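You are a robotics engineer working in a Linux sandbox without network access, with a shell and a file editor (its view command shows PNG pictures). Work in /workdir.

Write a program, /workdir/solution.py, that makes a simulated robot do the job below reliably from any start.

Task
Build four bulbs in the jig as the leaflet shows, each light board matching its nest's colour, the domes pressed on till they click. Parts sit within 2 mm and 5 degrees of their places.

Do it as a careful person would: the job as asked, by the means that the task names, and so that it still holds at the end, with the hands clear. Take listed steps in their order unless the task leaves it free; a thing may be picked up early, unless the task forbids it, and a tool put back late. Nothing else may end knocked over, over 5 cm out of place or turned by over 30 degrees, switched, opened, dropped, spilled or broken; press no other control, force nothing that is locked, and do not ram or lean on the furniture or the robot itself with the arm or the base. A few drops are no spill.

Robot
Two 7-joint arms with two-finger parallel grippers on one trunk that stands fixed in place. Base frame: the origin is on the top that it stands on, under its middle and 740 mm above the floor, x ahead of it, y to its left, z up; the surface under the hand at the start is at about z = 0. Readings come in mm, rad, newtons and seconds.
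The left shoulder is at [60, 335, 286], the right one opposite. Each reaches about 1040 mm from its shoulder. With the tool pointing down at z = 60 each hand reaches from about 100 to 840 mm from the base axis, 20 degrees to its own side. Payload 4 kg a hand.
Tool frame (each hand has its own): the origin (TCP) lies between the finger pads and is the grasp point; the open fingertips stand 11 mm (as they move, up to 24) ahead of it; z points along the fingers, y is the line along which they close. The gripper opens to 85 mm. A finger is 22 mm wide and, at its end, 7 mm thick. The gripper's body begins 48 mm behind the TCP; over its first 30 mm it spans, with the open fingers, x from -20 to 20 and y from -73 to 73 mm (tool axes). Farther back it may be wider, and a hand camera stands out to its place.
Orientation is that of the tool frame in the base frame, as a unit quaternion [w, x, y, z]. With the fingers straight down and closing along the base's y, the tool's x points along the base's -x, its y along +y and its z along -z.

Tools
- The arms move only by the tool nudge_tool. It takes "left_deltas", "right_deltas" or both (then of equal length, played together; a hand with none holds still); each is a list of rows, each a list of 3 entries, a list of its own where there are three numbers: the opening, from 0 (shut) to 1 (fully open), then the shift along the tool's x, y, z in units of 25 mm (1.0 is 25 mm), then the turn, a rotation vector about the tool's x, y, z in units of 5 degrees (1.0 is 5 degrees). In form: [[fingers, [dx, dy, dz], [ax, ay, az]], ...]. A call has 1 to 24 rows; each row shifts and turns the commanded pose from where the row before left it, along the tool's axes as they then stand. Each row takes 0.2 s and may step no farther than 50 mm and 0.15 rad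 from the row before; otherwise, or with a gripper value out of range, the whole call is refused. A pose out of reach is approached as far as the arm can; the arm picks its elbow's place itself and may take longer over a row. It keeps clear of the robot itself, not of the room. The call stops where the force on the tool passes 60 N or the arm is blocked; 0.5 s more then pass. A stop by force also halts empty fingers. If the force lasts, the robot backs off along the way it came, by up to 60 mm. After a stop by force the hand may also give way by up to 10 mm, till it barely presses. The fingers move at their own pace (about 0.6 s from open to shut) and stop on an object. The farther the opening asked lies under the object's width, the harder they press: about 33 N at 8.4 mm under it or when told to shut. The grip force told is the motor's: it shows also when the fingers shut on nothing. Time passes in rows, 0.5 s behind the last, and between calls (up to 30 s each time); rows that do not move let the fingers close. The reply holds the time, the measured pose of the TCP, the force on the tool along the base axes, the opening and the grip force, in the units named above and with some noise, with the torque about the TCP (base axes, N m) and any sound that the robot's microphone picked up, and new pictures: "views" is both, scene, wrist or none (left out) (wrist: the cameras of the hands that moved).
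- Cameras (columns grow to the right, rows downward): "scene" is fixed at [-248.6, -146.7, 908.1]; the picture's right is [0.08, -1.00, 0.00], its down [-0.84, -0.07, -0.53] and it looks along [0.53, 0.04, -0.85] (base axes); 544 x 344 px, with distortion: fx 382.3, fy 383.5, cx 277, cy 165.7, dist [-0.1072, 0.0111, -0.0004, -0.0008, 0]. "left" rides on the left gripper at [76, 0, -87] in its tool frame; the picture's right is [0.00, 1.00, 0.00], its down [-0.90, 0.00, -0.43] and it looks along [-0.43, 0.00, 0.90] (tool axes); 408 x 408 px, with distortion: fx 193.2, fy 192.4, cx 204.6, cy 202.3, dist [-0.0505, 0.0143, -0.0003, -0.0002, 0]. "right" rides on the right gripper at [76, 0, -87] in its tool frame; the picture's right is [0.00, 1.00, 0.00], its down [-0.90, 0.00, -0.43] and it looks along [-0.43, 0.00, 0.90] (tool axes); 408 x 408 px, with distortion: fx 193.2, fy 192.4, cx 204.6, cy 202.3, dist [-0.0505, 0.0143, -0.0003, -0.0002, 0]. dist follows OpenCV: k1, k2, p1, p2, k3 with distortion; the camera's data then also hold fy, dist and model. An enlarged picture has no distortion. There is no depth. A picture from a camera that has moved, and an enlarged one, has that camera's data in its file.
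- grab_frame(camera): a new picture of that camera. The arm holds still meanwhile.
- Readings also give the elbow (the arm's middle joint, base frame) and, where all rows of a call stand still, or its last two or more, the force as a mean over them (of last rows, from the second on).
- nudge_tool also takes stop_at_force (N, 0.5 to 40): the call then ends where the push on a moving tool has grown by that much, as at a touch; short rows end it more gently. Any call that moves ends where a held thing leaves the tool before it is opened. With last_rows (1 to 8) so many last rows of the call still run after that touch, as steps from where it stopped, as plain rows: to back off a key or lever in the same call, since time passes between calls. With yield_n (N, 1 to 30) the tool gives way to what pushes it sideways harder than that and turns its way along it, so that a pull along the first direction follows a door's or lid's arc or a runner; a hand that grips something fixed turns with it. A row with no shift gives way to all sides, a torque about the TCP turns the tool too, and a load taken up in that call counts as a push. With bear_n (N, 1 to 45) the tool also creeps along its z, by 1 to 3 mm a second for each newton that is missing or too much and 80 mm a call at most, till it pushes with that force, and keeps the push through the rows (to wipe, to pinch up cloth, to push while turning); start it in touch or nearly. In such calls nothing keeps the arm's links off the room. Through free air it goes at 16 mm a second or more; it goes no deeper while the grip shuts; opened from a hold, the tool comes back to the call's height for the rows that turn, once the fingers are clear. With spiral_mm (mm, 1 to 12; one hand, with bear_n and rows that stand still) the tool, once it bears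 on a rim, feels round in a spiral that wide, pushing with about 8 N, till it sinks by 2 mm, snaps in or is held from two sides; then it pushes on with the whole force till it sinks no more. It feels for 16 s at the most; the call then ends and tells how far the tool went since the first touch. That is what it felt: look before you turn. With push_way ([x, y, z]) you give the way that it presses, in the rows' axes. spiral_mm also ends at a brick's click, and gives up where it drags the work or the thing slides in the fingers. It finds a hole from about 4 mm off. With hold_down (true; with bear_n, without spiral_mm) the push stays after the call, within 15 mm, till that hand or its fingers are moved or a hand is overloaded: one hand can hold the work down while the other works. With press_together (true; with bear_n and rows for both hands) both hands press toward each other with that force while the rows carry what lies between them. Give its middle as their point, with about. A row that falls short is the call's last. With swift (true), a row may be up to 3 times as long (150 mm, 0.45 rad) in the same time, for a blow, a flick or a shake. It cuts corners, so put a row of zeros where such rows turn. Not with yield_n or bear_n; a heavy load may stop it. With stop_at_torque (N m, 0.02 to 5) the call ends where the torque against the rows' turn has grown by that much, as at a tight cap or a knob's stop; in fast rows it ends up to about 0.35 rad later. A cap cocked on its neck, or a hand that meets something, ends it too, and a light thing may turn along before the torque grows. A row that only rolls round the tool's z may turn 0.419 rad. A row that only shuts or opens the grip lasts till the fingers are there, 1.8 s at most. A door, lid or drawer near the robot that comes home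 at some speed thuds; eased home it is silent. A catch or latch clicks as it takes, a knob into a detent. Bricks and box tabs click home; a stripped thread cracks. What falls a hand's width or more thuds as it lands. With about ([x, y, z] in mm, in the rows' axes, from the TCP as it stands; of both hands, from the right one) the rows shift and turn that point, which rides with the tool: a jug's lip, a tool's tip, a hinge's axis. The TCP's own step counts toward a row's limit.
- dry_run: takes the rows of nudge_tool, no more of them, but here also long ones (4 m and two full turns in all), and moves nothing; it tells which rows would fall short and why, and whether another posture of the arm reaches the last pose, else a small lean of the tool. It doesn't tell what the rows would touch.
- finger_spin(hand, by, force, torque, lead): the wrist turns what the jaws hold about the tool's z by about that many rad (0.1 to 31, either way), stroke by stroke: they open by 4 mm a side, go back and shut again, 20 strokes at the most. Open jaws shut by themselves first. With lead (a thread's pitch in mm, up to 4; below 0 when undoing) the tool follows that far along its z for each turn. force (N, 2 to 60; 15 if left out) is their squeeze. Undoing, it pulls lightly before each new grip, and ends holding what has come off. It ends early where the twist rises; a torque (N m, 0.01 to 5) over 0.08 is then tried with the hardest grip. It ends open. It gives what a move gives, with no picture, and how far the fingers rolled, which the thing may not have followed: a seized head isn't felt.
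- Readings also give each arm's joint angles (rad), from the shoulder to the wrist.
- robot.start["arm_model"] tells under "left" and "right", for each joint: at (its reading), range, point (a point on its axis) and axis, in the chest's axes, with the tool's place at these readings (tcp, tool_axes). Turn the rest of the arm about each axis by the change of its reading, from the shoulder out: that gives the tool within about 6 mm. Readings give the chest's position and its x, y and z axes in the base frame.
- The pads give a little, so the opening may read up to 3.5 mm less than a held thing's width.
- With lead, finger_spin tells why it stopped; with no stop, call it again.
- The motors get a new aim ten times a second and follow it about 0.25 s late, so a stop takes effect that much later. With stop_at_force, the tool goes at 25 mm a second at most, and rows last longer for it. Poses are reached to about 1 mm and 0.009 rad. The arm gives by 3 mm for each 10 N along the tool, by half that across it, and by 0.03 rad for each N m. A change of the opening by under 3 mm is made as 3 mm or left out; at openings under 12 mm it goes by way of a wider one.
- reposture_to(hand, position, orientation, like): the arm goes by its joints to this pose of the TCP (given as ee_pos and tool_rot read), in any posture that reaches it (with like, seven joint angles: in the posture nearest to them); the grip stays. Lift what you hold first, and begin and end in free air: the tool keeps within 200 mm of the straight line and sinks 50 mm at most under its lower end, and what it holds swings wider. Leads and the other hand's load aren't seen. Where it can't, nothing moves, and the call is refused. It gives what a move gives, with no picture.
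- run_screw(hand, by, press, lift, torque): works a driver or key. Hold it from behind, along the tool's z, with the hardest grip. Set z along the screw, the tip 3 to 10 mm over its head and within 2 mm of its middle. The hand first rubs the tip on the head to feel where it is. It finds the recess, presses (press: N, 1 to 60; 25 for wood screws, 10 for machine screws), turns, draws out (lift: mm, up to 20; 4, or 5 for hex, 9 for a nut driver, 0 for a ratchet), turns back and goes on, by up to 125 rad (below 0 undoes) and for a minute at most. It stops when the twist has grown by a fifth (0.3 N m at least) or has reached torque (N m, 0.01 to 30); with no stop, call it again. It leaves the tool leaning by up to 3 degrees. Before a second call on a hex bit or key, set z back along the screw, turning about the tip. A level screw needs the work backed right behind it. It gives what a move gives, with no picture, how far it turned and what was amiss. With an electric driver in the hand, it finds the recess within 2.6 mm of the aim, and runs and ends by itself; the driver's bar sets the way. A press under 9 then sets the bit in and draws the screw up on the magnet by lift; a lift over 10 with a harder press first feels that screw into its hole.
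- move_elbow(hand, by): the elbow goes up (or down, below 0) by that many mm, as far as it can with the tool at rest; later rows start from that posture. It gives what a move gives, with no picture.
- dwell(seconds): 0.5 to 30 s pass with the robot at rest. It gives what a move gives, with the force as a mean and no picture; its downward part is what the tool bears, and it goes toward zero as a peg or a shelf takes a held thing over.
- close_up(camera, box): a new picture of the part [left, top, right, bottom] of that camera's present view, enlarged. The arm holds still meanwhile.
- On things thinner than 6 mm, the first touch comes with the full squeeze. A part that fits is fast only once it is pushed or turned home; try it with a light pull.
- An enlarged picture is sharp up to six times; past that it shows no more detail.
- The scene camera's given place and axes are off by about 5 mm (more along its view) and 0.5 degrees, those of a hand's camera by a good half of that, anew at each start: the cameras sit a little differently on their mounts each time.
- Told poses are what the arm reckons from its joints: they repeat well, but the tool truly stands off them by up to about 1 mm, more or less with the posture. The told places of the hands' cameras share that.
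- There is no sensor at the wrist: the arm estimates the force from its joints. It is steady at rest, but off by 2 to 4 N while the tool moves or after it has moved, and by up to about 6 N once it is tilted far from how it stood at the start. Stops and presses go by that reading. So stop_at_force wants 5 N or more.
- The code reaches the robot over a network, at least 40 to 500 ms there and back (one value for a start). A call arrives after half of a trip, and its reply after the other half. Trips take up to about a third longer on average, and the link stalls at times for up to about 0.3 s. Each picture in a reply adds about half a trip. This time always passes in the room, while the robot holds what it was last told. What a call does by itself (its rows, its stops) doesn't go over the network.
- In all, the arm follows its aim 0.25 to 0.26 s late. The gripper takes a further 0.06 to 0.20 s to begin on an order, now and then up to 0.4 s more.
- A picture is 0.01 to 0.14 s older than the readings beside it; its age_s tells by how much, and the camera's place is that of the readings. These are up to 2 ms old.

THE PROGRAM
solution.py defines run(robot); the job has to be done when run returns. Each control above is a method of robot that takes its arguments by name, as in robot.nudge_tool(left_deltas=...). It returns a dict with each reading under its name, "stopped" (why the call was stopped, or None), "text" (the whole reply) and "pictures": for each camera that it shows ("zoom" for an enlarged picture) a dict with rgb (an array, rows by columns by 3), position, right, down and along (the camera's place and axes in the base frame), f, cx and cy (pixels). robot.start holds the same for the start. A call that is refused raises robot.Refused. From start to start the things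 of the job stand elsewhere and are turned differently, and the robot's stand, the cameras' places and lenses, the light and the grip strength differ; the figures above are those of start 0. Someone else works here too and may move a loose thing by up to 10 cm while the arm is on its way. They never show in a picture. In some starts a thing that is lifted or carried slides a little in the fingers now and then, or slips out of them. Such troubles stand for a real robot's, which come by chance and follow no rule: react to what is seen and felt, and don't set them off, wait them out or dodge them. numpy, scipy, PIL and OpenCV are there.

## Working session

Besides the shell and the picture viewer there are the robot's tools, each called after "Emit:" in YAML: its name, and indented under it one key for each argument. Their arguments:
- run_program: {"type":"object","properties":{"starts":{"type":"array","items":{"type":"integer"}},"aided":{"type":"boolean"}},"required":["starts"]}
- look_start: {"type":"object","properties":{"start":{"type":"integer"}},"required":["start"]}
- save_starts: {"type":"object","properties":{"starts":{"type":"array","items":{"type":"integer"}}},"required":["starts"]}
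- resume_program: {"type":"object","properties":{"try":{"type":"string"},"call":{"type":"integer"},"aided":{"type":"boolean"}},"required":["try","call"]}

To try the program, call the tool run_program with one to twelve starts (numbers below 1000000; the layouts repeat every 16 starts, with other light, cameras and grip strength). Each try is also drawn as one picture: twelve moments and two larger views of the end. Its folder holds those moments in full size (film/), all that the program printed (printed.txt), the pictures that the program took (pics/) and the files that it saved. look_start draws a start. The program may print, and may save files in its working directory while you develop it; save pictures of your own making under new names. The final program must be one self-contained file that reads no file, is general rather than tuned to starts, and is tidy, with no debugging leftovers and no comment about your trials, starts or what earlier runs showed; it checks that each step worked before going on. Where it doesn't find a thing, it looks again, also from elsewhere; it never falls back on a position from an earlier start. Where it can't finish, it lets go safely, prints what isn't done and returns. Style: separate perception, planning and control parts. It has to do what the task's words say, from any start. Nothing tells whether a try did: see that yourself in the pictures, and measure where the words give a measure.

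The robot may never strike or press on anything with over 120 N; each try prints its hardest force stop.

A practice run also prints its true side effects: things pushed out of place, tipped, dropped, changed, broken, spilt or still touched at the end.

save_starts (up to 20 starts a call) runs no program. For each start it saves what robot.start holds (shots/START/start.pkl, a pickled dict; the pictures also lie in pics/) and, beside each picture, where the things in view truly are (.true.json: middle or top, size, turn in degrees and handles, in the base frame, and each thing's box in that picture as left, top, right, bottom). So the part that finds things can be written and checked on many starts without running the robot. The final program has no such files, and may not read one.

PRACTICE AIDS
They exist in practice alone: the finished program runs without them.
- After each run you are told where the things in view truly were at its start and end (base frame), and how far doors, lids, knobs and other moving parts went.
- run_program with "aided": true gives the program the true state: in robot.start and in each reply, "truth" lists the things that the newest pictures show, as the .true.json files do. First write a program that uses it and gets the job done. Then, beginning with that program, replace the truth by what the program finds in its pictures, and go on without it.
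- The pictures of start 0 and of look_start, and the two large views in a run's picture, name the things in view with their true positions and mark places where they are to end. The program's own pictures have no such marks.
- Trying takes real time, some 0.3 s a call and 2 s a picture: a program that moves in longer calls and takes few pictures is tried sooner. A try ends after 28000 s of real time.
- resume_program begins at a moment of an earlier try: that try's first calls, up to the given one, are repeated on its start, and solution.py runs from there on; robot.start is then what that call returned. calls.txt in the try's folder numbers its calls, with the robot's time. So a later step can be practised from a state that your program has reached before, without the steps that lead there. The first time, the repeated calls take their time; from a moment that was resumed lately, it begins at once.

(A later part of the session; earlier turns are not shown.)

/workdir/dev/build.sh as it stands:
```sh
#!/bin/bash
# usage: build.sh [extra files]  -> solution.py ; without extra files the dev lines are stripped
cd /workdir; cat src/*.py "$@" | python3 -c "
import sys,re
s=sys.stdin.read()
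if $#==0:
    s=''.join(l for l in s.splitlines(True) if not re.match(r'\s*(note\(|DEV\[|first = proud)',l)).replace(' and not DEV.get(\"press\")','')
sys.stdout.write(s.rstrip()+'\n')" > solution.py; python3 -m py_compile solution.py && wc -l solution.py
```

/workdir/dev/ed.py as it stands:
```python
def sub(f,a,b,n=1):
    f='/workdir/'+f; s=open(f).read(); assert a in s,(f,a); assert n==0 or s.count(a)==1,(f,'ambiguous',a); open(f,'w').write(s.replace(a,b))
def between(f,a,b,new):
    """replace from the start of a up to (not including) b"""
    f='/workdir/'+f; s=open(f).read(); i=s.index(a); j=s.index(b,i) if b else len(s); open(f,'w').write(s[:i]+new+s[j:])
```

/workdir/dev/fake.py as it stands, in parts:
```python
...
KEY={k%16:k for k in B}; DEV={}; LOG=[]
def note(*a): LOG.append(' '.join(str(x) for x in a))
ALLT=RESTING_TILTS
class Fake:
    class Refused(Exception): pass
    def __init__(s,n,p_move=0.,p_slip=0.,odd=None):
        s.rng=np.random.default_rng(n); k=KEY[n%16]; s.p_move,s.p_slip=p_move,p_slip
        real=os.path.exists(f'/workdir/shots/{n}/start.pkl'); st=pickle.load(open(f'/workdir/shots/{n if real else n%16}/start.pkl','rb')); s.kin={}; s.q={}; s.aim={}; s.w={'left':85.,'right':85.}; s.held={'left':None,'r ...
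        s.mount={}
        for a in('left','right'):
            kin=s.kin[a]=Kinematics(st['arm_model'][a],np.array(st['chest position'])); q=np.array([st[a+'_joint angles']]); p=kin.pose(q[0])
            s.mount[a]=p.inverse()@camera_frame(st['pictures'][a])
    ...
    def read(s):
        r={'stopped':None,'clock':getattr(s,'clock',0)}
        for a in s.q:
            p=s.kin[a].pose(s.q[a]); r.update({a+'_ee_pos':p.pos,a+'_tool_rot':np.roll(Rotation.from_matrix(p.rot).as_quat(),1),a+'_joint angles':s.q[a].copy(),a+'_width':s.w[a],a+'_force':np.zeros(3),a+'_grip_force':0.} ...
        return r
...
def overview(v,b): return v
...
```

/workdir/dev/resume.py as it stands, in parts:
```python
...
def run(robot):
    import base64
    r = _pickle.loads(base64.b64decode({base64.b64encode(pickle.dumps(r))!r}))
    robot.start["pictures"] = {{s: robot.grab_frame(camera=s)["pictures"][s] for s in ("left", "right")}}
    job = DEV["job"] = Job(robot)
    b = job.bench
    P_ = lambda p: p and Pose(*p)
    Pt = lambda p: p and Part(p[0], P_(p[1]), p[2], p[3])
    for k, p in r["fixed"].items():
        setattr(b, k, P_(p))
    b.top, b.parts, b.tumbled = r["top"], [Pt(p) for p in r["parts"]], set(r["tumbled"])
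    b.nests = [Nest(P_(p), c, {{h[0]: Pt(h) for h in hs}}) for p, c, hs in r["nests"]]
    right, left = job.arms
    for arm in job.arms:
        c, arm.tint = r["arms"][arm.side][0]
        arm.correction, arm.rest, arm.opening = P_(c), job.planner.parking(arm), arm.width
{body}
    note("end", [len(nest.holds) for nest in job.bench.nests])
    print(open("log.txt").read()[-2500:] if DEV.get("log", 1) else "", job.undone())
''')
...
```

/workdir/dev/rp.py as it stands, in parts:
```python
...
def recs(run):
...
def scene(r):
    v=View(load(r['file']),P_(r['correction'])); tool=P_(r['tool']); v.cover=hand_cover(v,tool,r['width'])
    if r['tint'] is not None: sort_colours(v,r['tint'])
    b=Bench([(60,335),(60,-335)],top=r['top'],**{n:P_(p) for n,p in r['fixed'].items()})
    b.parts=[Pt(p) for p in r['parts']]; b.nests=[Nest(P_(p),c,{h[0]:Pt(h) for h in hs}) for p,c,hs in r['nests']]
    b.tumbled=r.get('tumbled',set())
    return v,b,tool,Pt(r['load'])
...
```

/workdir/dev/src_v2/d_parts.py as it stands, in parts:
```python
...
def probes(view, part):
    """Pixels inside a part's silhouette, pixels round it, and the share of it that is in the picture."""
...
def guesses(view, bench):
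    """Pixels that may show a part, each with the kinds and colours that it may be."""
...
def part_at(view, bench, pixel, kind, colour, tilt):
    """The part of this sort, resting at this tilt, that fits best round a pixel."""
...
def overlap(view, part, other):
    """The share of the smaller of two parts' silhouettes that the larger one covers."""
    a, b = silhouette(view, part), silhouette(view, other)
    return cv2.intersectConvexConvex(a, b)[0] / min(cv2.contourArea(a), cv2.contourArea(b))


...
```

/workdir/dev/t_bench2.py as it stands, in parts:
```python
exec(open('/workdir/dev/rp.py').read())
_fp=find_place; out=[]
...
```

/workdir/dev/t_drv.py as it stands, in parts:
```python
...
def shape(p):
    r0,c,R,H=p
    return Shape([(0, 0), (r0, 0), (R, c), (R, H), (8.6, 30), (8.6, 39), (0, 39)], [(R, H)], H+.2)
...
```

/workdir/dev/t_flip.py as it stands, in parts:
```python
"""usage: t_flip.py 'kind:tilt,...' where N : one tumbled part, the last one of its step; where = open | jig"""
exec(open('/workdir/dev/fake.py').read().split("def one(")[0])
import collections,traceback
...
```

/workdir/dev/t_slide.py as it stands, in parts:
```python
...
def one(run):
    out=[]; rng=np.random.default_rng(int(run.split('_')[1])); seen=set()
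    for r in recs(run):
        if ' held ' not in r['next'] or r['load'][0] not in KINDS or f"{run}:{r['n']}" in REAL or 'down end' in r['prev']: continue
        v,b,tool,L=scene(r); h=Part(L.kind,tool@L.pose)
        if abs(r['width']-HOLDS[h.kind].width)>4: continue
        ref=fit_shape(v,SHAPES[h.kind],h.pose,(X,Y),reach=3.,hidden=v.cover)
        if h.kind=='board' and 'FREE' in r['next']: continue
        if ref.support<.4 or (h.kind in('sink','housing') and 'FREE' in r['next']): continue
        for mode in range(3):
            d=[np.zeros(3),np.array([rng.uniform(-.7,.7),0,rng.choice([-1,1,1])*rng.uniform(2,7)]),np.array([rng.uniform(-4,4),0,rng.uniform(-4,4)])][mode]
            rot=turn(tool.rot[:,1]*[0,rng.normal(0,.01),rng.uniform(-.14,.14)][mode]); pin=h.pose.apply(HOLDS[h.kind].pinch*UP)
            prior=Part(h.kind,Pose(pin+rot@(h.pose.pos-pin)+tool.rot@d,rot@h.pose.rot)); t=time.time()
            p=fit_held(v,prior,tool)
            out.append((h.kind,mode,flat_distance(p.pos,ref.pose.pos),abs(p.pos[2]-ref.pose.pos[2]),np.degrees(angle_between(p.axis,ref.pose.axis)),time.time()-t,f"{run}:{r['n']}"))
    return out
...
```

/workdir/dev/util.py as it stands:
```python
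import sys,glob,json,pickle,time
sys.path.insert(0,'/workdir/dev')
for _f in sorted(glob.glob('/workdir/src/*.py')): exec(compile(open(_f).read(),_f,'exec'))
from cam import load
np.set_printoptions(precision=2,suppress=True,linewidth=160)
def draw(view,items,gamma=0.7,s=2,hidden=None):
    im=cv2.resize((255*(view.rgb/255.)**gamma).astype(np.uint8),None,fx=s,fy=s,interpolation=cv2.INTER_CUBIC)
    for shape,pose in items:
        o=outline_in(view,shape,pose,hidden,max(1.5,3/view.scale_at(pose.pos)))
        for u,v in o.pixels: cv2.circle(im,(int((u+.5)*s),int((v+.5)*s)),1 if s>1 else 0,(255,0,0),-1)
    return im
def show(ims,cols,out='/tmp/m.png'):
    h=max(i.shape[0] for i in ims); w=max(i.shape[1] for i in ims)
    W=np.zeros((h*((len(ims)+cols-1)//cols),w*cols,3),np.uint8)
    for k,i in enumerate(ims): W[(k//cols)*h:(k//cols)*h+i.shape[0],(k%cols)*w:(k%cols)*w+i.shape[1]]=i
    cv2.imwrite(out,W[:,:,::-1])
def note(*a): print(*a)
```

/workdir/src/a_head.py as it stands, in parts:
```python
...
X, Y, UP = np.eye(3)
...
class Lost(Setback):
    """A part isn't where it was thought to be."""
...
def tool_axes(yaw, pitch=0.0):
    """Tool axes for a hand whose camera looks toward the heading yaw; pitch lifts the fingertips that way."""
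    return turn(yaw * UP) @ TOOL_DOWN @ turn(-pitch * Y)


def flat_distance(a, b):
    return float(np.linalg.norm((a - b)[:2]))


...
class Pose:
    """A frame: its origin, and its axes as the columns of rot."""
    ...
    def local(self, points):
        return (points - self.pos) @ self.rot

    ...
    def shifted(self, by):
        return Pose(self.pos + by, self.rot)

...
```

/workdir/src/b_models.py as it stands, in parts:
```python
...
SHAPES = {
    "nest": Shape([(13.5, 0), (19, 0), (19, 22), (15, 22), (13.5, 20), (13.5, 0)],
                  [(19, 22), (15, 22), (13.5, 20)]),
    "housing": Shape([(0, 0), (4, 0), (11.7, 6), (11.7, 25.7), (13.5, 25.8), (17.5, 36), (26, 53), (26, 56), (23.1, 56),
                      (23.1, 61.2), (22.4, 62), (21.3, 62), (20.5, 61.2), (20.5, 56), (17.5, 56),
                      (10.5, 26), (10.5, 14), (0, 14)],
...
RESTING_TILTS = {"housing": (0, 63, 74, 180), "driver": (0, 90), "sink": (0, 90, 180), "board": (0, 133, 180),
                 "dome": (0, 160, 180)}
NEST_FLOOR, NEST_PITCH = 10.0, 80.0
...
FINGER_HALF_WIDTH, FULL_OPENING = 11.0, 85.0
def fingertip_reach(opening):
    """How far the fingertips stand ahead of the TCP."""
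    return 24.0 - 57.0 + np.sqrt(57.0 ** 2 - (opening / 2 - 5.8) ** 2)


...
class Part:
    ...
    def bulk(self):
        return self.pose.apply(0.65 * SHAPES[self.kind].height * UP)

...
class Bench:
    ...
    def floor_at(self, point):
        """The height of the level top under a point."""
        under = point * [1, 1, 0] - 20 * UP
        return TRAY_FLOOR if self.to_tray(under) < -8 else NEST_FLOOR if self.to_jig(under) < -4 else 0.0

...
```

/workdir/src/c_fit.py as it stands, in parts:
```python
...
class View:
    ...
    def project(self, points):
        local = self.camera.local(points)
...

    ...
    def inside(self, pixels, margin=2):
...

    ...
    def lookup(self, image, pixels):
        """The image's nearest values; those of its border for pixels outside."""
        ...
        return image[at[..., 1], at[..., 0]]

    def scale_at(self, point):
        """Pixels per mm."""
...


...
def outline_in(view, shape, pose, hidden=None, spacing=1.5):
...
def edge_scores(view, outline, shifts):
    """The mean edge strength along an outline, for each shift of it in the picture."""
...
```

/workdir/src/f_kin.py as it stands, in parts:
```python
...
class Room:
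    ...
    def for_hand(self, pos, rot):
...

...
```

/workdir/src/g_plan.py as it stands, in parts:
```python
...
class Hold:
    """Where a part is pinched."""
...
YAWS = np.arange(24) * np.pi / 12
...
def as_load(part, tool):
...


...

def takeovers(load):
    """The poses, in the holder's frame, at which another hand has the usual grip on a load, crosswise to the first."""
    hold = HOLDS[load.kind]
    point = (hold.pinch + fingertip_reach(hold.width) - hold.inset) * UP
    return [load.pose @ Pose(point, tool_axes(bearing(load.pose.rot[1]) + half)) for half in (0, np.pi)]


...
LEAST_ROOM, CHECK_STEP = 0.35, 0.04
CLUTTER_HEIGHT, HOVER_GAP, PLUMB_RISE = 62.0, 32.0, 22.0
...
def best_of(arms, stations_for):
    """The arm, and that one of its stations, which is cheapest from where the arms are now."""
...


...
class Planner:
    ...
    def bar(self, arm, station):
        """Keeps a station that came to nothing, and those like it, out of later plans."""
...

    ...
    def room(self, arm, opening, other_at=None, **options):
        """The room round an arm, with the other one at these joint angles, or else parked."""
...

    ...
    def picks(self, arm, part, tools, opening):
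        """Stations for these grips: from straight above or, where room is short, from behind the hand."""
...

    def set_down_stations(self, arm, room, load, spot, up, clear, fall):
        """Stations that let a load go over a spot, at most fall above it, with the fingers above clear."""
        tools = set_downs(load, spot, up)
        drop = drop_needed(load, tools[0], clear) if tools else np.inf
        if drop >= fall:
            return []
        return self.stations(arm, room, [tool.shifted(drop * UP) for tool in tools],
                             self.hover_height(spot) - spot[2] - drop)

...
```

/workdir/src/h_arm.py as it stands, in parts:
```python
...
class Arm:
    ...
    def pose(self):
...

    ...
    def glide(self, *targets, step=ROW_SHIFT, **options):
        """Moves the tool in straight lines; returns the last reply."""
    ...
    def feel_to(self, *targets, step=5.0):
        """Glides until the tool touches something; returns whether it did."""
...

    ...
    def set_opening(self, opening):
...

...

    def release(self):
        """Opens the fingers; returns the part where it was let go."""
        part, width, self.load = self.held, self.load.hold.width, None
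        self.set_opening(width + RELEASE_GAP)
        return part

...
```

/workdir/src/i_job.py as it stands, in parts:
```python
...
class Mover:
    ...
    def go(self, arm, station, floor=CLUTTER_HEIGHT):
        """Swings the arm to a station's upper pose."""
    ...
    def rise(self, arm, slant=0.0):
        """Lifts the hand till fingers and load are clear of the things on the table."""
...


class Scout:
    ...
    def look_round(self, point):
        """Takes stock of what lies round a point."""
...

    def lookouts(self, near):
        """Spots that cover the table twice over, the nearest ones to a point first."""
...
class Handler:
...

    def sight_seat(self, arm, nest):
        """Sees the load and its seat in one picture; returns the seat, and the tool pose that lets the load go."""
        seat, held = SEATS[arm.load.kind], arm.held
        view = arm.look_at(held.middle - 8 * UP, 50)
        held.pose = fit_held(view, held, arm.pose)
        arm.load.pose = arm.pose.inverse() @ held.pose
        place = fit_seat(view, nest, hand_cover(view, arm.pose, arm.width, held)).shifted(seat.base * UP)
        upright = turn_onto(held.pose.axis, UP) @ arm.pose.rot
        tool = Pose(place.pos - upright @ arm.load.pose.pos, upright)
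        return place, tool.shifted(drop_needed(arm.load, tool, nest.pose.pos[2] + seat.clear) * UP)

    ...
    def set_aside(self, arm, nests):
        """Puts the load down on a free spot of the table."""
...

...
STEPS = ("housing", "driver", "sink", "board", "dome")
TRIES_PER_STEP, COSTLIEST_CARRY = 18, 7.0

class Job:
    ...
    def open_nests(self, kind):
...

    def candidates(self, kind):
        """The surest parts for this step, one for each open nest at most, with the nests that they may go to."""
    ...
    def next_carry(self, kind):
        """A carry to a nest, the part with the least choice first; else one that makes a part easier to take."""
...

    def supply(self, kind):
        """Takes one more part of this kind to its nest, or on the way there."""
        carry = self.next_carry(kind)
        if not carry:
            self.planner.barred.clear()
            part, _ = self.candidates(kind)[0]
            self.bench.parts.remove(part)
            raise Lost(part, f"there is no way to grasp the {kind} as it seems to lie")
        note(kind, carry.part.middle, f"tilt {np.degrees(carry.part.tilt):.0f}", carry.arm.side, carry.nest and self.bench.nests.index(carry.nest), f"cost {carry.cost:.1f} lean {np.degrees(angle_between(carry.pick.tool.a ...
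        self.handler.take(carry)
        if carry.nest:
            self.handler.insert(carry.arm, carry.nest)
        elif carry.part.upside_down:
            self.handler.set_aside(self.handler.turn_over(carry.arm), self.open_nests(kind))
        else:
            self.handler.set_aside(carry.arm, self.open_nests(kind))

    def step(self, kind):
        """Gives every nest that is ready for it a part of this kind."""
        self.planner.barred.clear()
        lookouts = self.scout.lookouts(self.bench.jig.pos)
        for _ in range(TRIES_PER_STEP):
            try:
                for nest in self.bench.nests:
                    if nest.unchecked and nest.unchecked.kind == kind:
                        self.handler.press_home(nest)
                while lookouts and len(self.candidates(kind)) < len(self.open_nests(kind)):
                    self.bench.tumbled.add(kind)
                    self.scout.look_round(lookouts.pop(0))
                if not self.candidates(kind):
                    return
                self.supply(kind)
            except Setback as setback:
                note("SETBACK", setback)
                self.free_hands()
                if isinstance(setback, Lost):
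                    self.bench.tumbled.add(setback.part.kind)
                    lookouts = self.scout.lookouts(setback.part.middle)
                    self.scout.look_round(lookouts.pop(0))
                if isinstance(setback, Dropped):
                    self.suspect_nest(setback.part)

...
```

```bash
cd /workdir && export OMP_NUM_THREADS=1 && python3 - <<'E'
exec(open('dev/ed.py').read())
sub('src/g_plan.py','''def takeovers(load):''','''def span(kind):
    """An opening that takes in a part whichever way it lies."""
    return min(FULL_OPENING, np.hypot(SHAPES[kind].height, 2 * SHAPES[kind].radius) + 12)


def snatches(part, level):
    """Tool poses at which the fingers shut on the bulk of a part, with their tips just over a level."""
    point = np.append(part.bulk[:2], level + 3.5)
    return [Pose(point + FINGER_HALF_WIDTH * abs(pitch) * UP - rot @ [aside, 0, fingertip_reach(0)], rot)
            for yaw, pitch, aside in itertools.product(YAWS, (0, -0.3, 0.3), (0, -6, 6))
            for rot in [tool_axes(yaw, pitch)]]


def takeovers(load):''')
sub('src/g_plan.py','''    def set_down_stations(self''','''    def rough_picks(self, arm, part):
        """Stations for snatching a part, with nothing else between the fingers; best low, and square to the part."""
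        rooms, found = [self.room(arm, opening, spare=[part]) for opening in np.linspace(10, span(part.kind), 4)], []
        for level in {self.bench.floor_at(part.middle), NEST_FLOOR}:
            tools = [tool for tool in snatches(part, level)
                     if all(room.for_hand(tool.pos[None], tool.rot[None]) > LEAST_ROOM for room in rooms)]
            for station in self.picks(arm, part, tools, span(part.kind)) if tools else []:
                askew = np.prod(np.abs(part.pose.axis @ station.tool.rot[:, :2]))
                off_centre = abs(station.tool.local(part.bulk)[0])
                found.append(replace(station, cost=station.cost + 0.3 * level + 4 * askew + 0.2 * off_centre))
        return found

    def set_down_stations(self''')
sub('src/h_arm.py','''    def release(self):''','''    def snatch(self, part):
        """Shuts the fingers on a part that may come between them any way round."""
        self.set_opening(0)
        if self.width > 8:
            self.load = replace(as_load(part, self.pose), hold=Hold(self.width, SHAPES[part.kind].height / 2))

    def release(self):''')
sub('src/i_job.py','''    def sight_seat(self''','''    def dislodge(self, known):
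        """Snatches a part that has no proper grip where it lies; returns the arm that holds it."""
        self.bench.parts.remove(known)
        arm, station = best_of(self.arms, lambda each: self.planner.rough_picks(each, known))
        arm.set_opening(span(known.kind))
        self.mover.go(arm, station)
        note("  snatch", known.kind, known.middle, arm.side, station.tool.pos, f"cost {station.cost:.1f}")
        if arm.feel_to(station.tool.shifted(PLUMB_RISE * UP), station.tool):
            arm.glide(arm.aim.shifted((3 + fingertip_reach(0) - fingertip_reach(arm.opening)) * UP))
        arm.snatch(known)
        note("  snatched", f"width {arm.width:.1f}", arm.pose.pos - station.tool.pos)
        self.mover.rise(arm, station.slant)
        if not arm.load:
            self.planner.bar(arm, station)
            raise Lost(known, f"the fingers missed the {known.kind}")
        return arm

    def sight_seat(self''')
between('src/i_job.py','    def supply(self, kind):','        note(kind, carry.part.middle','''    def supply(self, kind, roughly):
        """Takes one more part of this kind to its nest, or on the way there."""
        carry = self.next_carry(kind)
        if roughly or not carry:
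            self.planner.barred.clear()
            arm = self.handler.dislodge(carry.part if carry else self.candidates(kind)[0][0])
            self.handler.set_aside(arm, self.open_nests(kind))
            self.scout.look_round(self.bench.parts[0].middle)
            return
''')
sub('src/i_job.py','''        lookouts = self.scout.lookouts(self.bench.jig.pos)
        for _''','''        lookouts, failures = self.scout.lookouts(self.bench.jig.pos), 0
        for _''')
sub('src/i_job.py','''                self.supply(kind)
            except Setback as setback:
''','''                self.supply(kind, roughly=kind in self.bench.tumbled and failures % 4 == 3)
                failures = 0
            except Setback as setback:
                failures += 1
''')
sub('src/i_job.py','TRIES_PER_STEP, COSTLIEST_CARRY = 18','TRIES_PER_STEP, COSTLIEST_CARRY = 24')
E
cat > /tmp/three.py <<'E'
exec(open('/workdir/dev/fake.py').read().split("class Fake")[0].replace("def note","def _note"))
exec(open('/workdir/dev/rp.py').read().split('\n',1)[1])
E
for r in 97 99 100; do grep -n "no way to grasp" -B2 runs/027_start$r/log.txt | cut -c1-90 | sed -n '1,8p'; done
```

```text
116-665   pic 36
117-665   placed True [-0.3  0.3  0. ] sup 0.68
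118:665 SETBACK there is no way to grasp the housing as it seems to lie
--
123-706   pic 39
124-706 look round [ 220. -110.    0.] ['driver [  92.2 -202.8   19.5] 0 0.65', 'driver [ 
125:706 SETBACK there is no way to grasp the housing as it seems to lie
126-726   pic 40
99-365   pic 31
100-365 look round [ 319.5 -399.9  100.4] ['board [ 210.6 -276.6    6.4] 0 0.69', 'board [
101:365 SETBACK there is no way to grasp the housing as it seems to lie
102-383   pic 32
103-383 look round [467.8 -58.8  18.9] ['housing [467.3 -57.8  18.9] 74 0.46', 'driver [ 3
104:383 SETBACK there is no way to grasp the housing as it seems to lie
105-396   pic 33
106-396 look round [467.3 -57.8  18.9] ['housing [467.1 -58.2  18.9] 74 0.50', 'driver [ 3
119-605   placed False [ 0.7 -0.   0. ] sup 0.48
120-625   press housing first 0.2 last 0.2 clicked False push 0
121:626 SETBACK there is no way to grasp the housing as it seems to lie
--
124-655   pic 40
125-655 look round [ 440. -110.    0.] ['driver [ 340.9 -194.2   19.5] 0 0.57', 'housing [
126:655 SETBACK there is no way to grasp the housing as it seems to lie
--
```

```bash
cd /workdir && cat > dev/callno.sh <<'E'
#!/bin/bash
# usage: callno.sh 027_97 PIC -> number of the call that took that picture
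grep close_up /workdir/runs/${1%_*}_start${1#*_}/calls.txt | sed -n "$2p"
E
chmod +x dev/callno.sh; dev/callno.sh 027_97 40; dev/callno.sh 027_99 33; dev/callno.sh 027_100 41; python3 dev/resume.py 027_99 33 'job.step("housing")'
```

```text
211 726.1 s close_up
152 396.5 s close_up
225 673.6 s close_up
CompletedProcess(args=['/workdir/dev/build.sh', 'dev/z_dev.py', '/tmp/z_resume.py'], returncode=0, stdout='2399 solution.py\n', stderr='')
```

Emit:
resume_program:
  try: "runs/027_start99"
  call: 152
  aided: true

```text
start 99: the program ran to its end; ended at 504 s after 33 calls; force stops 0; side effects: none; picture: runs/030_start99/film.png
truly, at the start (base frame, mm): bulb housing middle [314.0, 14.0, 31.0], turned 151.0 degrees; lamp driver middle [136.0, -94.0, 20.0], turned 119.0 degrees; heat sink middle [391.0, -331.0, 7.0], turned 141.0 degrees; orange light board middle [449.0, -109.0, 7.0], turned 155.0 degrees; bulb housing middle [105.0, 10.0, 31.0], turned -51.0 degrees; lamp driver middle [305.0, -203.0, 20.0], turned 164.0 degrees; heat sink middle [579.0, -268.0, 7.0], turned -26.0 degrees; orange light board middle [211.0, -276.0, 7.0], turned -73.0 degrees; bulb housing middle [225.0, -164.0, 31.0], turned 163.0 degrees; lamp driver middle [339.0, -247.0, 20.0], turned 170.0 degrees; heat sink middle [147.0, -231.0, 7.0], turned 165.0 degrees; blue light board middle [553.0, -351.0, 7.0], turned 148.0 degrees; bulb housing middle [32.0, 114.0, 31.0], turned -28.0 degrees; lamp driver middle [317.0, -140.0, 20.0], turned 78.0 degrees; heat sink middle [520.0, -300.0, 7.0], turned 57.0 degrees; blue light board middle [706.0, -452.0, 7.0], turned 53.0 degrees
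truly, at the end (base frame, mm): bulb housing middle [323.0, -58.0, 41.0], turned 150.0 degrees; lamp driver middle [136.0, -94.0, 20.0], turned 119.0 degrees; heat sink middle [391.0, -331.0, 7.0], turned 141.0 degrees; orange light board middle [359.0, -356.0, 7.0], turned 84.0 degrees; bulb housing middle [380.0, -115.0, 41.0], turned -51.0 degrees; lamp driver middle [305.0, -203.0, 20.0], turned 164.0 degrees; heat sink middle [579.0, -268.0, 7.0], turned -26.0 degrees; orange light board middle [211.0, -276.0, 7.0], turned -73.0 degrees; bulb housing middle [493.0, -228.0, 41.0], turned -113.0 degrees; lamp driver middle [339.0, -247.0, 20.0], turned 170.0 degrees; heat sink middle [147.0, -231.0, 7.0], turned 165.0 degrees; blue light board middle [553.0, -351.0, 7.0], turned 148.0 degrees; bulb housing middle [436.0, -171.0, 41.0], turned -45.0 degrees; lamp driver middle [317.0, -140.0, 20.0], turned 78.0 degrees; heat sink middle [520.0, -300.0, 7.0], turned 57.0 degrees; blue light board middle [706.0, -452.0, 7.0], turned 53.0 degrees
504 end [1, 1, 1, 1] [real 300 cpu 37 MB 196]
400   pic 1
400 look round [ 408.1 -142.1    0. ] ['driver [ 305.5 -201.8   19.5] 0 0.64', 'driver [ 338.7 -246.3   19.5] 0 0.59', 'driver [ 318.  -138.2   19.5] 0 0.58', 'sink [ 390.9 -329.1    6.8] 0 0.57', 'sink [ 519.4 -300.     6.8] 0 0.38', 'housing [467.9 -58.4  18.9] 74 0.38']
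412   snatch housing [467.9 -58.4  18.9] left [468.8 -49.5  27.2] cost 1.6
419   snatched width 47.6 [-0.3 -0.2  0.3]
421   aside [ 222.8 -111.7   27.5] lean 0 rest 74 cost 13.7
452   pic 2
452 look round [ 220.2 -120.7   18.9] ['driver [136.1 -93.   19.5] 0 0.69', 'driver [ 338.3 -247.4   19.5] 0 0.66', 'sink [ 146.4 -230.4    6.8] 0 0.64', 'driver [ 305.1 -202.9   19.5] 0 0.64', 'driver [ 316.7 -139.8   19.5] 0 0.63', 'housing [ 222.4 -126.7   18.9] 74 0.53', 'board [ 210.3 -276.1    6.4] 0 0.49']
452 housing [ 222.4 -126.7   18.9] tilt 74 right 2 cost 5.4 lean 40 slant 0
472   pic 3
472   seen [-0.8 -0.4  0. ] score 0.31
482   grasped width 52.1 force 31 lag [-0.4 -0.3  0.6]
495   pic 4
495   held FREE [-0.6  0.8  0.5] tilt [-1.2 -0.6 -0.9] sup 0.86 level 0.56
495   seat [0. 0. 0.] sup 0.00 n 0
501   down end [-0.6  0.  -0.1] F [-0.1  0.7  0.5]
504   pic 5
504   placed True [-0.8 -0.3  0. ] sup 0.92
504 end [1, 1, 1, 1]
 ['bulb 1 lacks its driver, sink, board, dome', 'bulb 2 lacks its driver, sink, board, dome', 'bulb 3 lacks its driver, sink, board, dome', 'bulb 4 lacks its driver, sink, board, dome']
```

```bash
cd /workdir && sed -i 's/print(open("log.txt").read()\[-2500:\] if DEV.get("log", 1) else "", job.undone())/print("\\\\n".join(l[:110] for l in open("log.txt").read().splitlines() if " pic " not in l)[-2200:], [n.unchecked is not None for n in b.nests])/' dev/resume.py && python3 dev/resume.py 027_97 40 'job.step("housing")'
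```

```text
CompletedProcess(args=['/workdir/dev/build.sh', 'dev/z_dev.py', '/tmp/z_resume.py'], returncode=0, stdout='2399 solution.py\n', stderr='')
```

Emit:
resume_program:
  try: "runs/027_start97"
  call: 211
  aided: true

```text
start 97: the program ran to its end; ended at 1196 s after 141 calls; force stops 0; side effects: none; picture: runs/031_start97/film.png
truly, at the start (base frame, mm): bulb housing middle [138.0, -246.0, 31.0], turned -35.0 degrees; lamp driver middle [93.0, -203.0, 20.0], turned 90.0 degrees; heat sink middle [323.0, 182.0, 7.0], turned -110.0 degrees; orange light board middle [584.0, -226.0, 7.0], turned -175.0 degrees; bulb housing middle [427.0, -69.0, 19.0], turned -80.0 degrees; lamp driver middle [272.0, -179.0, 20.0], turned 123.0 degrees; orange light board middle [795.0, -320.0, 7.0], turned 109.0 degrees; bulb housing middle [158.0, 178.0, 18.0], turned -164.0 degrees; lamp driver middle [188.0, -109.0, 20.0], turned 53.0 degrees; heat sink middle [348.0, -198.0, 7.0], turned -29.0 degrees; blue light board middle [247.0, -344.0, 7.0], turned 178.0 degrees; bulb housing middle [376.0, 67.0, 31.0], turned -22.0 degrees; lamp driver middle [279.0, -252.0, 20.0], turned -165.0 degrees; heat sink middle [365.0, -367.0, 7.0], turned 22.0 degrees; blue light board middle [545.0, -174.0, 7.0], turned -135.0 degrees; bulb dome middle [591.0, -498.0, 22.0], turned 27.0 degrees
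truly, at the end (base frame, mm): bulb housing middle [437.0, -171.0, 41.0], turned 9.0 degrees; lamp driver middle [93.0, -203.0, 20.0], turned 90.0 degrees; heat sink middle [323.0, 182.0, 7.0], turned -110.0 degrees; orange light board middle [584.0, -226.0, 7.0], turned -175.0 degrees; bulb housing middle [386.0, -60.0, 23.0], turned 139.0 degrees; lamp driver middle [272.0, -179.0, 20.0], turned 123.0 degrees; heat sink middle [111.0, -26.0, 7.0], turned -63.0 degrees; bulb housing middle [493.0, -227.0, 41.0], turned 109.0 degrees; lamp driver middle [188.0, -109.0, 20.0], turned 53.0 degrees; heat sink middle [348.0, -198.0, 7.0], turned -29.0 degrees; blue light board middle [247.0, -344.0, 7.0], turned 178.0 degrees; bulb housing middle [381.0, -114.0, 41.0], turned -40.0 degrees; lamp driver middle [279.0, -252.0, 20.0], turned -165.0 degrees; heat sink middle [352.0, -377.0, 7.0], turned 22.0 degrees; blue light board middle [545.0, -174.0, 7.0], turned -135.0 degrees; bulb dome middle [591.0, -498.0, 22.0], turned 27.0 degrees
997 SETBACK nudge_tool was refused: 1.0023529411764707 is not a number from 0 to 1 [real 728]
1195 end [0, 1, 1, 1] [real 904 cpu 127 MB 264]
e [ 590.8 -499.    22.3] 0 0.67'
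805 look round [220. 110.   0.] ['sink [323.9 182.7   6.8] 0 0.56', 'sink [113.5 -23.3   6.8] 0 0.32']
813 look round [ 440. -550.    0.] ['dome [ 590.8 -499.    22.3] 0 0.67', 'dome [ 439.7 -477.4   22.3] 0 0.67'
826 look round [   0. -110.    0.] ['driver [  93.  -202.2   19.5] 0 0.57', 'driver [ 187.6 -107.7   19.5] 0 0
835 look round [ 220. -550.    0.] []
857 look round [   0. -330.    0.] ['driver [  93.  -202.2   19.5] 0 0.57']
866 look round [ 660. -550.    0.] ['dome [ 590.6 -497.7   22.3] 0 0.67']
882 look round [  0. 110.   0.] []
895 look round [ 880. -330.    0.] ['board [ 795.6 -320.1    6.4] 0 0.58']
908 look round [220. 330.   0.] ['sink [323.  184.6   6.8] 0 0.40']
939 look round [-220. -110.    0.] []
960 look round [ 330. -220.    0.] ['driver [ 279.8 -251.4   19.5] 0 0.60', 'board [ 248.  -344.     6.4] 0 0.
970 look round [ 550. -220.    0.] ['board [ 545.2 -173.3    6.4] 0 0.58', 'dome [ 618.8 -327.    22.3] 0 0.57
984 look round [330.   0.   0.] ['driver [ 273.  -179.1   19.5] 0 0.58', 'driver [ 187.6 -107.7   19.5] 0 0.55
997   snatch housing [387.8 -58.7  21.8] left [390.4 -55.   37.7] cost 5.7
997 SETBACK nudge_tool was refused: 1.0023529411764707 is not a number from 0 to 1
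1010 look round [ 330. -440.    0.] ['driver [ 279.8 -251.4   19.5] 0 0.60', 'dome [ 440.9 -478.8   22.3] 0 0.
1029 look round [ 110. -220.    0.] ['driver [  92.2 -203.    19.5] 0 0.62', 'driver [ 279.8 -251.4   19.5] 0 
1039 look round [ 550. -440.    0.] ['dome [ 525.  -379.2   22.3] 0 0.72', 'dome [ 439.2 -479.8   22.3] 0 0.70
1051 look round [110.   0.   0.] ['driver [ 187.9 -107.6   19.5] 0 0.62', 'sink [110.9 -25.2   6.8] 0 0.48']
1063 look round [330. 220.   0.] ['sink [321.8 181.6   6.8] 0 0.51']
1083 look round [ 110. -440.    0.] ['board [ 248.3 -344.     6.4] 0 0.51']
1090 look round [ 770. -440.    0.] ['dome [ 591.6 -499.5   22.3] 0 0.63', 'board [ 795.8 -319.6    6.4] 0 0.6
1101 look round [110. 220.   0.] []
1117 look round [ 330. -660.    0.] []
1144 look round [-110. -220.    0.] []
1173 look round [ 550. -660.    0.] ['dome [ 591.1 -496.7   22.3] 0 0.41']
1195 look round [-110.    0.    0.] []
1195 end [0, 1, 1, 1] [False, False, False, False]
```

```bash
cd /workdir && python3 dev/resume.py 027_100 41 'job.step("housing")'
```

```text
CompletedProcess(args=['/workdir/dev/build.sh', 'dev/z_dev.py', '/tmp/z_resume.py'], returncode=0, stdout='2399 solution.py\n', stderr='')
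```

Emit:
resume_program:
  try: "runs/027_start100"
  call: 225
  aided: true

```text
start 100: the program ran to its end; ended at 1153 s after 159 calls; force stops 0; side effects: none; picture: runs/032_start100/film.png
truly, at the start (base frame, mm): bulb housing middle [183.0, -193.0, 31.0], turned 147.0 degrees; lamp driver middle [78.0, -117.0, 20.0], turned -140.0 degrees; heat sink middle [270.0, -212.0, 7.0], turned 172.0 degrees; orange light board middle [610.0, -340.0, 7.0], turned 114.0 degrees; bulb housing middle [243.0, -19.0, 21.0], turned 30.0 degrees; lamp driver middle [120.0, 200.0, 20.0], turned -118.0 degrees; heat sink middle [213.0, -115.0, 7.0], turned -57.0 degrees; orange light board middle [548.0, -536.0, 7.0], turned 60.0 degrees; bulb housing middle [363.0, 197.0, 31.0], turned -76.0 degrees; lamp driver middle [159.0, -30.0, 20.0], turned 78.0 degrees; heat sink middle [316.0, -295.0, 7.0], turned 4.0 degrees; blue light board middle [685.0, -370.0, 7.0], turned 30.0 degrees; bulb housing middle [287.0, 274.0, 31.0], turned 158.0 degrees; lamp driver middle [338.0, -194.0, 20.0], turned -22.0 degrees; heat sink middle [525.0, -448.0, 7.0], turned 147.0 degrees; blue light board middle [730.0, -229.0, 7.0], turned -7.0 degrees
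truly, at the end (base frame, mm): bulb housing middle [437.0, -172.0, 41.0], turned 122.0 degrees; lamp driver middle [78.0, -117.0, 20.0], turned -140.0 degrees; heat sink middle [269.0, -218.0, 7.0], turned 172.0 degrees; orange light board middle [610.0, -340.0, 7.0], turned 114.0 degrees; bulb housing middle [381.0, -115.0, 41.0], turned -122.0 degrees; lamp driver middle [120.0, 200.0, 20.0], turned -118.0 degrees; heat sink middle [213.0, -115.0, 7.0], turned -57.0 degrees; orange light board middle [548.0, -536.0, 7.0], turned 60.0 degrees; bulb housing middle [455.0, -112.0, 19.0], turned -152.0 degrees; lamp driver middle [159.0, -30.0, 20.0], turned 78.0 degrees; heat sink middle [316.0, -295.0, 7.0], turned 4.0 degrees; blue light board middle [685.0, -370.0, 7.0], turned 30.0 degrees; bulb housing middle [493.0, -228.0, 41.0], turned 158.0 degrees; lamp driver middle [338.0, -194.0, 20.0], turned -22.0 degrees; heat sink middle [525.0, -448.0, 7.0], turned 147.0 degrees; blue light board middle [730.0, -229.0, 7.0], turned -7.0 degrees
920 SETBACK nudge_tool was refused: 1.0011764705882353 is not a number from 0 to 1 [real 639]
937 SETBACK nudge_tool was refused: 1.0011764705882353 is not a number from 0 to 1 [real 658]
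1153 end [0, 1, 1, 1] [real 878 cpu 130 MB 265]
] ['board [ 549.2 -536.7    6.4] 0 0.66', 'board [ 686.7 -369.4    6.4] 0 0.6
816 look round [  0. 110.   0.] ['driver [120.2 201.   19.5] 0 0.50']
831 look round [ 880. -330.    0.] ['dome [ 774.8 -405.2   22.3] 0 0.65', 'board [ 730.1 -228.     6.4] 0 0.64
844 look round [220. 330.   0.] ['driver [120.2 201.   19.5] 0 0.50']
878 look round [-220. -110.    0.] []
896 look round [ 330. -220.    0.] ['driver [ 339.5 -192.9   19.5] 0 0.57', 'dome [ 483.1 -343.7   22.3] 0 0.4
905 look round [ 550. -220.    0.] ['board [ 730.1 -228.     6.4] 0 0.64', 'board [ 611.2 -339.8    6.4] 0 0.6
920   snatch housing [ 454.2 -112.7   18.9] left [ 459.7 -119.8   27.2] cost 4.1
920 SETBACK nudge_tool was refused: 1.0011764705882353 is not a number from 0 to 1
924 look round [330.   0.   0.] ['driver [ 339.5 -194.8   19.5] 0 0.59', 'driver [158.9 -28.4  19.5] 0 0.34', 
937   snatch housing [ 456.1 -111.6   18.9] left [ 461.4 -118.8   27.2] cost 5.1
937 SETBACK nudge_tool was refused: 1.0011764705882353 is not a number from 0 to 1
947 look round [ 330. -440.    0.] ['dome [ 394.3 -475.1   22.3] 0 0.76', 'dome [ 483.7 -343.5   22.3] 0 0.47'
961 look round [ 110. -220.    0.] ['driver [  77.2 -117.    19.5] 0 0.65', 'sink [ 267.8 -217.7    6.8] 0 0.4
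973 look round [ 550. -440.    0.] ['dome [ 482.4 -342.1   22.3] 0 0.72', 'board [ 610.  -338.6    6.4] 0 0.70
987 look round [110.   0.   0.] ['driver [  77.5 -116.7   19.5] 0 0.61', 'driver [158.4 -29.2  19.5] 0 0.56', 
1003 look round [ 770. -220.    0.] ['board [ 610.  -338.6    6.4] 0 0.70', 'dome [ 774.8 -405.2   22.3] 0 0.6
1015 look round [330. 220.   0.] []
1034 look round [550. 220.   0.] []
1043 look round [ 110. -440.    0.] []
1065 look round [ 770. -440.    0.] ['board [ 610.  -338.6    6.4] 0 0.70', 'dome [ 775.  -402.9   22.3] 0 0.6
1077 look round [110. 220.   0.] ['driver [120.4 201.2  19.5] 0 0.55']
1092 look round [ 330. -660.    0.] ['dome [ 391.9 -474.1   22.3] 0 0.34']
1108 look round [-110. -220.    0.] []
1120 look round [ 550. -660.    0.] ['dome [ 534.5 -633.6   22.3] 0 0.72', 'board [ 548.3 -535.4    6.4] 0 0.6
1132 look round [-110.    0.    0.] []
1153 look round [ 990. -220.    0.] []
1153 end [0, 1, 1, 1] [False, False, False, False]
```

```bash
cd /workdir && export OMP_NUM_THREADS=1 && sed -i 's/job.planner.parking(arm), arm.width$/job.planner.parking(arm), min(arm.width, 85)/' dev/resume.py && cat > dev/v_lane.py <<'E'
exec(open('/workdir/dev/rp.py').read())
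ims=[]
for run,xy,kind in eval(sys.argv[1]):
    for r in recs(run):
        v,b,tool,_=scene(r); p=np.array([*xy,20.])
        if not v.inside(v.project(p),10) or 'look round' not in r['next']: continue
        b.parts=[]; rough=overview(v,b); px=rough.project(p)
        q=max((part_at(rough,b,rough.project(p+d),kind,None,np.radians(t)) for t in RESTING_TILTS[kind] for d in (0*X,8*X,-8*X,8*Y,-8*Y)),key=lambda q:q.score)
        seeds=[round(float(np.linalg.norm(s-px)/rough.scale_at(p))) for s,so in guesses(rough,b) if (kind,None) in so]
        inner,outer,shown=probes(rough,q); m=rough.masks
        e=edge_scores(rough,outline_in(rough,SHAPES[kind],q.pose,rough.cover,2.0),np.zeros((1,2)))[0]
        print(run,r['n'],f'best {q.score:.2f} tilt {np.degrees(q.tilt):.0f} off {flat_distance(q.middle,p):.0f} edges {e:.2f} paint {rough.lookup(m["light"],inner).mean():.2f} ground {rough.lookup(m["ground"],outer).mean():.2f} open {rough.lookup(m["open"],inner).mean():.2f} seed',min(seeds+[99]),'built',[round(overlap(v,q,o),2) for o in b.built if overlap(v,q,o)>.1])
        im=draw(v,[(SHAPES[kind],q.pose)],s=2,hidden=v.cover); c=np.clip((v.project(p)*2).astype(int),130,im.shape[0]-130)
        im=im[c[1]-130:c[1]+130,c[0]-130:c[0]+130].copy(); cv2.putText(im,f"{run}:{r['n']}",(3,14),0,.45,(255,255,0),1); ims.append(im)
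show(ims[:15],5)
E
python3 dev/v_lane.py "[('031_97',(386,-60),'housing'),('032_100',(455,-112),'housing')]"
```

```text
031_97 1 best 0.00 tilt 0 off 6 edges nan paint 0.68 ground 0.94 open 0.00 seed 99 built []
031_97 2 best 0.26 tilt 74 off 12 edges 0.31 paint 0.86 ground 0.85 open 0.46 seed 7 built [0.22]
031_97 3 best 0.26 tilt 63 off 3 edges 0.32 paint 0.92 ground 0.95 open 0.55 seed 5 built []
031_97 6 best 0.11 tilt 74 off 5 edges 0.34 paint 0.57 ground 0.88 open 0.64 seed 16 built []
031_97 19 best 0.28 tilt 63 off 25 edges 0.38 paint 0.93 ground 0.76 open 0.09 seed 8 built [0.86]
031_97 21 best 0.30 tilt 63 off 3 edges 0.36 paint 0.89 ground 0.95 open 0.52 seed 8 built []
032_100 1 best 0.28 tilt 74 off 1 edges 0.34 paint 0.93 ground 0.86 open 0.65 seed 12 built []
032_100 2 best 0.25 tilt 74 off 0 edges 0.30 paint 0.93 ground 0.85 open 0.56 seed 7 built []
032_100 3 best 0.27 tilt 74 off 3 edges 0.33 paint 0.89 ground 0.82 open 0.59 seed 12 built []
032_100 20 best 0.45 tilt 74 off 3 edges 0.53 paint 0.85 ground 0.85 open 0.73 seed 4 built []
032_100 21 best 0.28 tilt 74 off 4 edges 0.41 paint 0.85 ground 0.86 open 0.67 seed 14 built []/workdir/src/c_fit.py:121: RuntimeWarning: Mean of empty slice.
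  return view.ridges[bins, rows, cols].mean(1) / 255
numpy/_core/_methods.py:136: RuntimeWarning: invalid value encountered in divide
  ret = um.true_divide(
```

View /tmp/m.png

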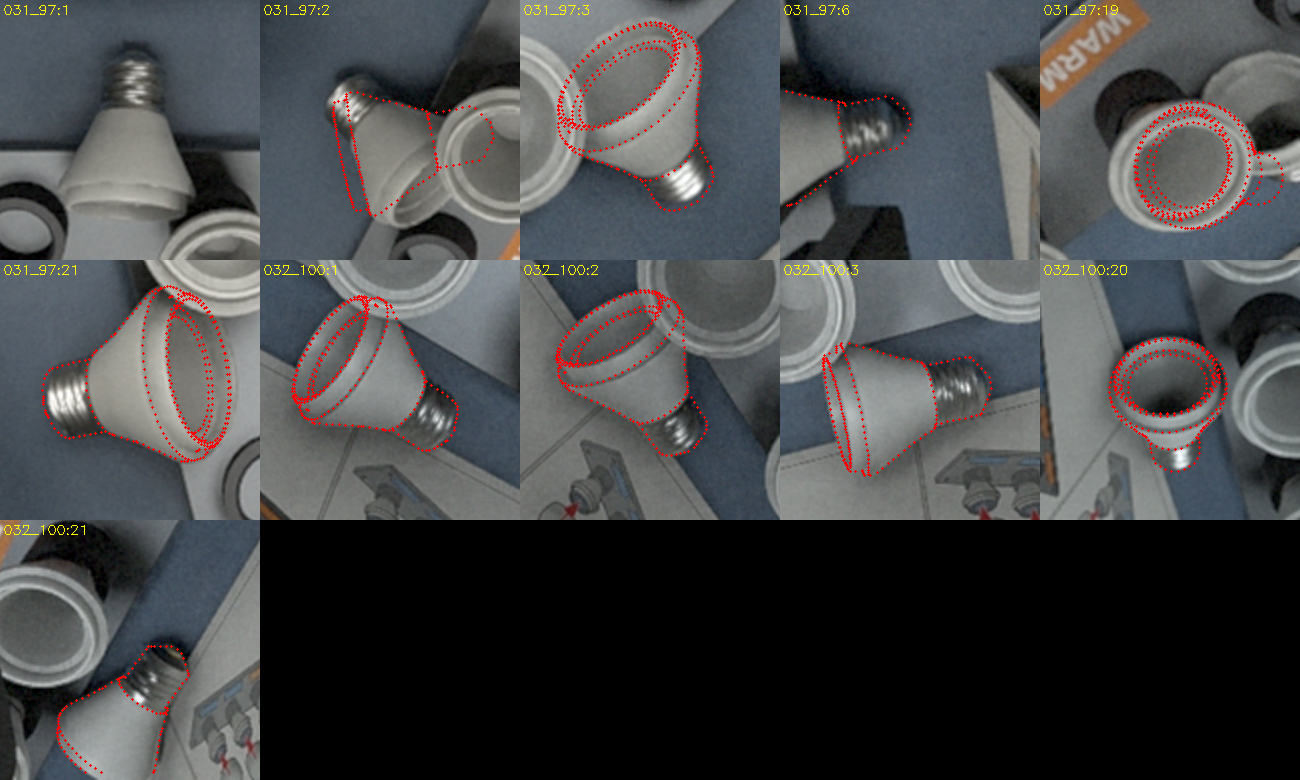

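```bash
cd /workdir && export OMP_NUM_THREADS=1 && sed -n 76,179p src/c_fit.py && python3 - <<'E'
exec(open('/workdir/dev/rp.py').read())
r=recs('031_97')[0]; v,b,tool,_=scene(r); print(r['side'],r['width'],tool.pos,v.camera.pos,tool.local(v.camera.pos), r['file'])
r=recs('031_97')[1]; v,b,tool,_=scene(r); print(r['side'],r['width'],tool.pos,v.camera.pos,tool.local(v.camera.pos), r['file'])
E
```

```text
        return image[at[..., 1], at[..., 0]]

    def scale_at(self, point):
        """Pixels per mm."""
        return self.focal / self.camera.local(point)[2]


def camera_frame(picture):
    axes = np.array([picture[k] for k in ("right", "down", "along")], float).T
    return Pose(np.array(picture["position"], float), Rotation.from_matrix(axes).as_matrix())


@dataclass
class Outline:
    """Where a shape's edges should lie in a view."""
    points: np.ndarray
    pixels: np.ndarray
    normals: np.ndarray


@dataclass
class Fit:
    """A shape's pose, the share of its edges that were found, and those edges."""
    pose: Pose
    support: float
    found: Outline = None


def outline_in(view, shape, pose, hidden=None, spacing=1.5):
    points, directions = shape.edges(pose.local(view.camera.pos), spacing)
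    points, directions = pose.apply(points), directions @ pose.rot.T
    pixels = view.project(points)
    tangent = unit(view.project(points + 0.1 * directions) - pixels)
    keep = view.inside(pixels)
    if hidden:
        keep &= ~hidden(points)
    return Outline(points[keep], pixels[keep], tangent[keep, ::-1] * [1, -1])


def edge_scores(view, outline, shifts):
    """The mean edge strength along an outline, for each shift of it in the picture."""
    direction = bearing(outline.normals.T)
    bins = np.round(direction * view.DIRECTIONS / np.pi).astype(int) % view.DIRECTIONS
    at = np.round(outline.pixels + shifts[:, None]).astype(int)
    rows, cols = at[..., 1].clip(0, view.rgb.shape[0] - 1), at[..., 0].clip(0, view.rgb.shape[1] - 1)
    return view.ridges[bins, rows, cols].mean(1) / 255


def slide_to_edges(view, shape, pose, moves, reach, hidden):
    """Searches up to reach mm around pose for the shift that lays the outline on most edges."""
    middle = pose.apply(0.7 * shape.height * UP)
    scale = view.scale_at(middle)
    outline = outline_in(view, shape, pose, hidden, spacing=max(3.0, 2 / scale))
    if len(outline.points) < 8:
        return pose, 0.0
    steps = np.arange(-reach * scale, reach * scale + 0.01, 1.5 if scale > 2 else 1.0)
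    shifts = grid(steps, steps)
    scores = edge_scores(view, outline, shifts)
    slope = (view.project(middle + moves) - view.project(middle)).T
    return pose.shifted(np.linalg.pinv(slope) @ shifts[scores.argmax()] @ moves), float(scores.max())


def nearest_edges(view, outline, reach):
    """For each outline point: the offset along its normal to the best edge near by, and its strength."""
    steps = np.arange(-reach - 0.5, reach + 0.51, 0.5)
    tensor = view.sample(view.tensor, outline.pixels[:, None] + steps[:, None] * outline.normals[:, None])
    profile = view.strength(view.contrast(tensor, outline.normals[:, :1], outline.normals[:, 1:]))
    profile = cv2.GaussianBlur(profile, (5, 1), 1.0, borderType=cv2.BORDER_REPLICATE)
    before, here, after = profile[:, :-2], profile[:, 1:-1], profile[:, 2:]
    peaks = np.where((here >= before) & (here > after), here, 0)
    best = (peaks * np.exp(-(steps[1:-1] / reach) ** 2)).argmax(1)
    a, b, c = (v[np.arange(len(best)), best] for v in (before, here, after))
    fraction = np.clip(0.5 * (a - c) / np.minimum(a - 2 * b + c, -1e-6), -0.5, 0.5)
    return steps[1:-1][best] + 0.5 * fraction, peaks[np.arange(len(best)), best]


def fit_shape(view, shape, pose, moves, turns=(), reach=0.0, hidden=None):
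    """Moves a shape along the directions moves, and about the axes turns, onto the picture's edges."""
    moves, turns = np.array(moves, float), np.array(turns, float).reshape(-1, 3)
    if reach:
        pose, _ = slide_to_edges(view, shape, pose, moves, reach, hidden)
    scale = view.scale_at(pose.pos)
    for window in (4.0, 4.0, 3.0, 2.5, 2.0, 2.0):
        outline = outline_in(view, shape, pose, hidden, spacing=max(1.2, 1.5 / scale))
        if len(outline.points) < 12:
            return Fit(pose, 0.0)
        offset, strength = nearest_edges(view, outline, max(1.5, window * min(1.0, scale / 4)))
        pivot = outline.points.mean(0)
        motions = [m + 0 * outline.points for m in moves]
        motions += [np.cross(t, outline.points - pivot) / shape.radius for t in turns]
        slope = np.stack([((view.project(outline.points + 0.1 * m) - outline.pixels) * outline.normals).sum(1)
                          for m in motions], 1) / 0.1
        step = np.zeros(len(motions))
        for _ in range(4):
            weight = strength ** 2 / (1 + ((offset - slope @ step) / (0.3 * window)) ** 2)
            step = np.linalg.solve((slope.T * weight) @ slope + 0.02 * scale ** 2 * np.eye(len(step)),
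                                   (slope.T * weight) @ offset)
        rot = turn(step[len(moves):] @ turns / shape.radius)
        pose = Pose(pivot + rot @ (pose.pos - pivot) + step[:len(moves)] @ moves, rot @ pose.rot)
    good = (strength > 0.3) & (np.abs(offset - slope @ step) < max(0.8, shape.blur * scale))
    found = outline.pixels + offset[:, None] * outline.normals
    return Fit(pose, float(good.mean()), Outline(outline.points[good], found[good], outline.normals[good]))


left 85.2 [ 413.3 -144.3  231.3] [443.94  -4.14 315.97] [  -7.33 -143.61  -84.12] /workdir/runs/031_start97/pics/255_zoom.png
right 85.2 [ 434.9 -110.5  234.5] [ 483.53 -163.79  319.64] [-48.8  -52.78 -85.36] /workdir/runs/031_start97/pics/259_zoom.png
```

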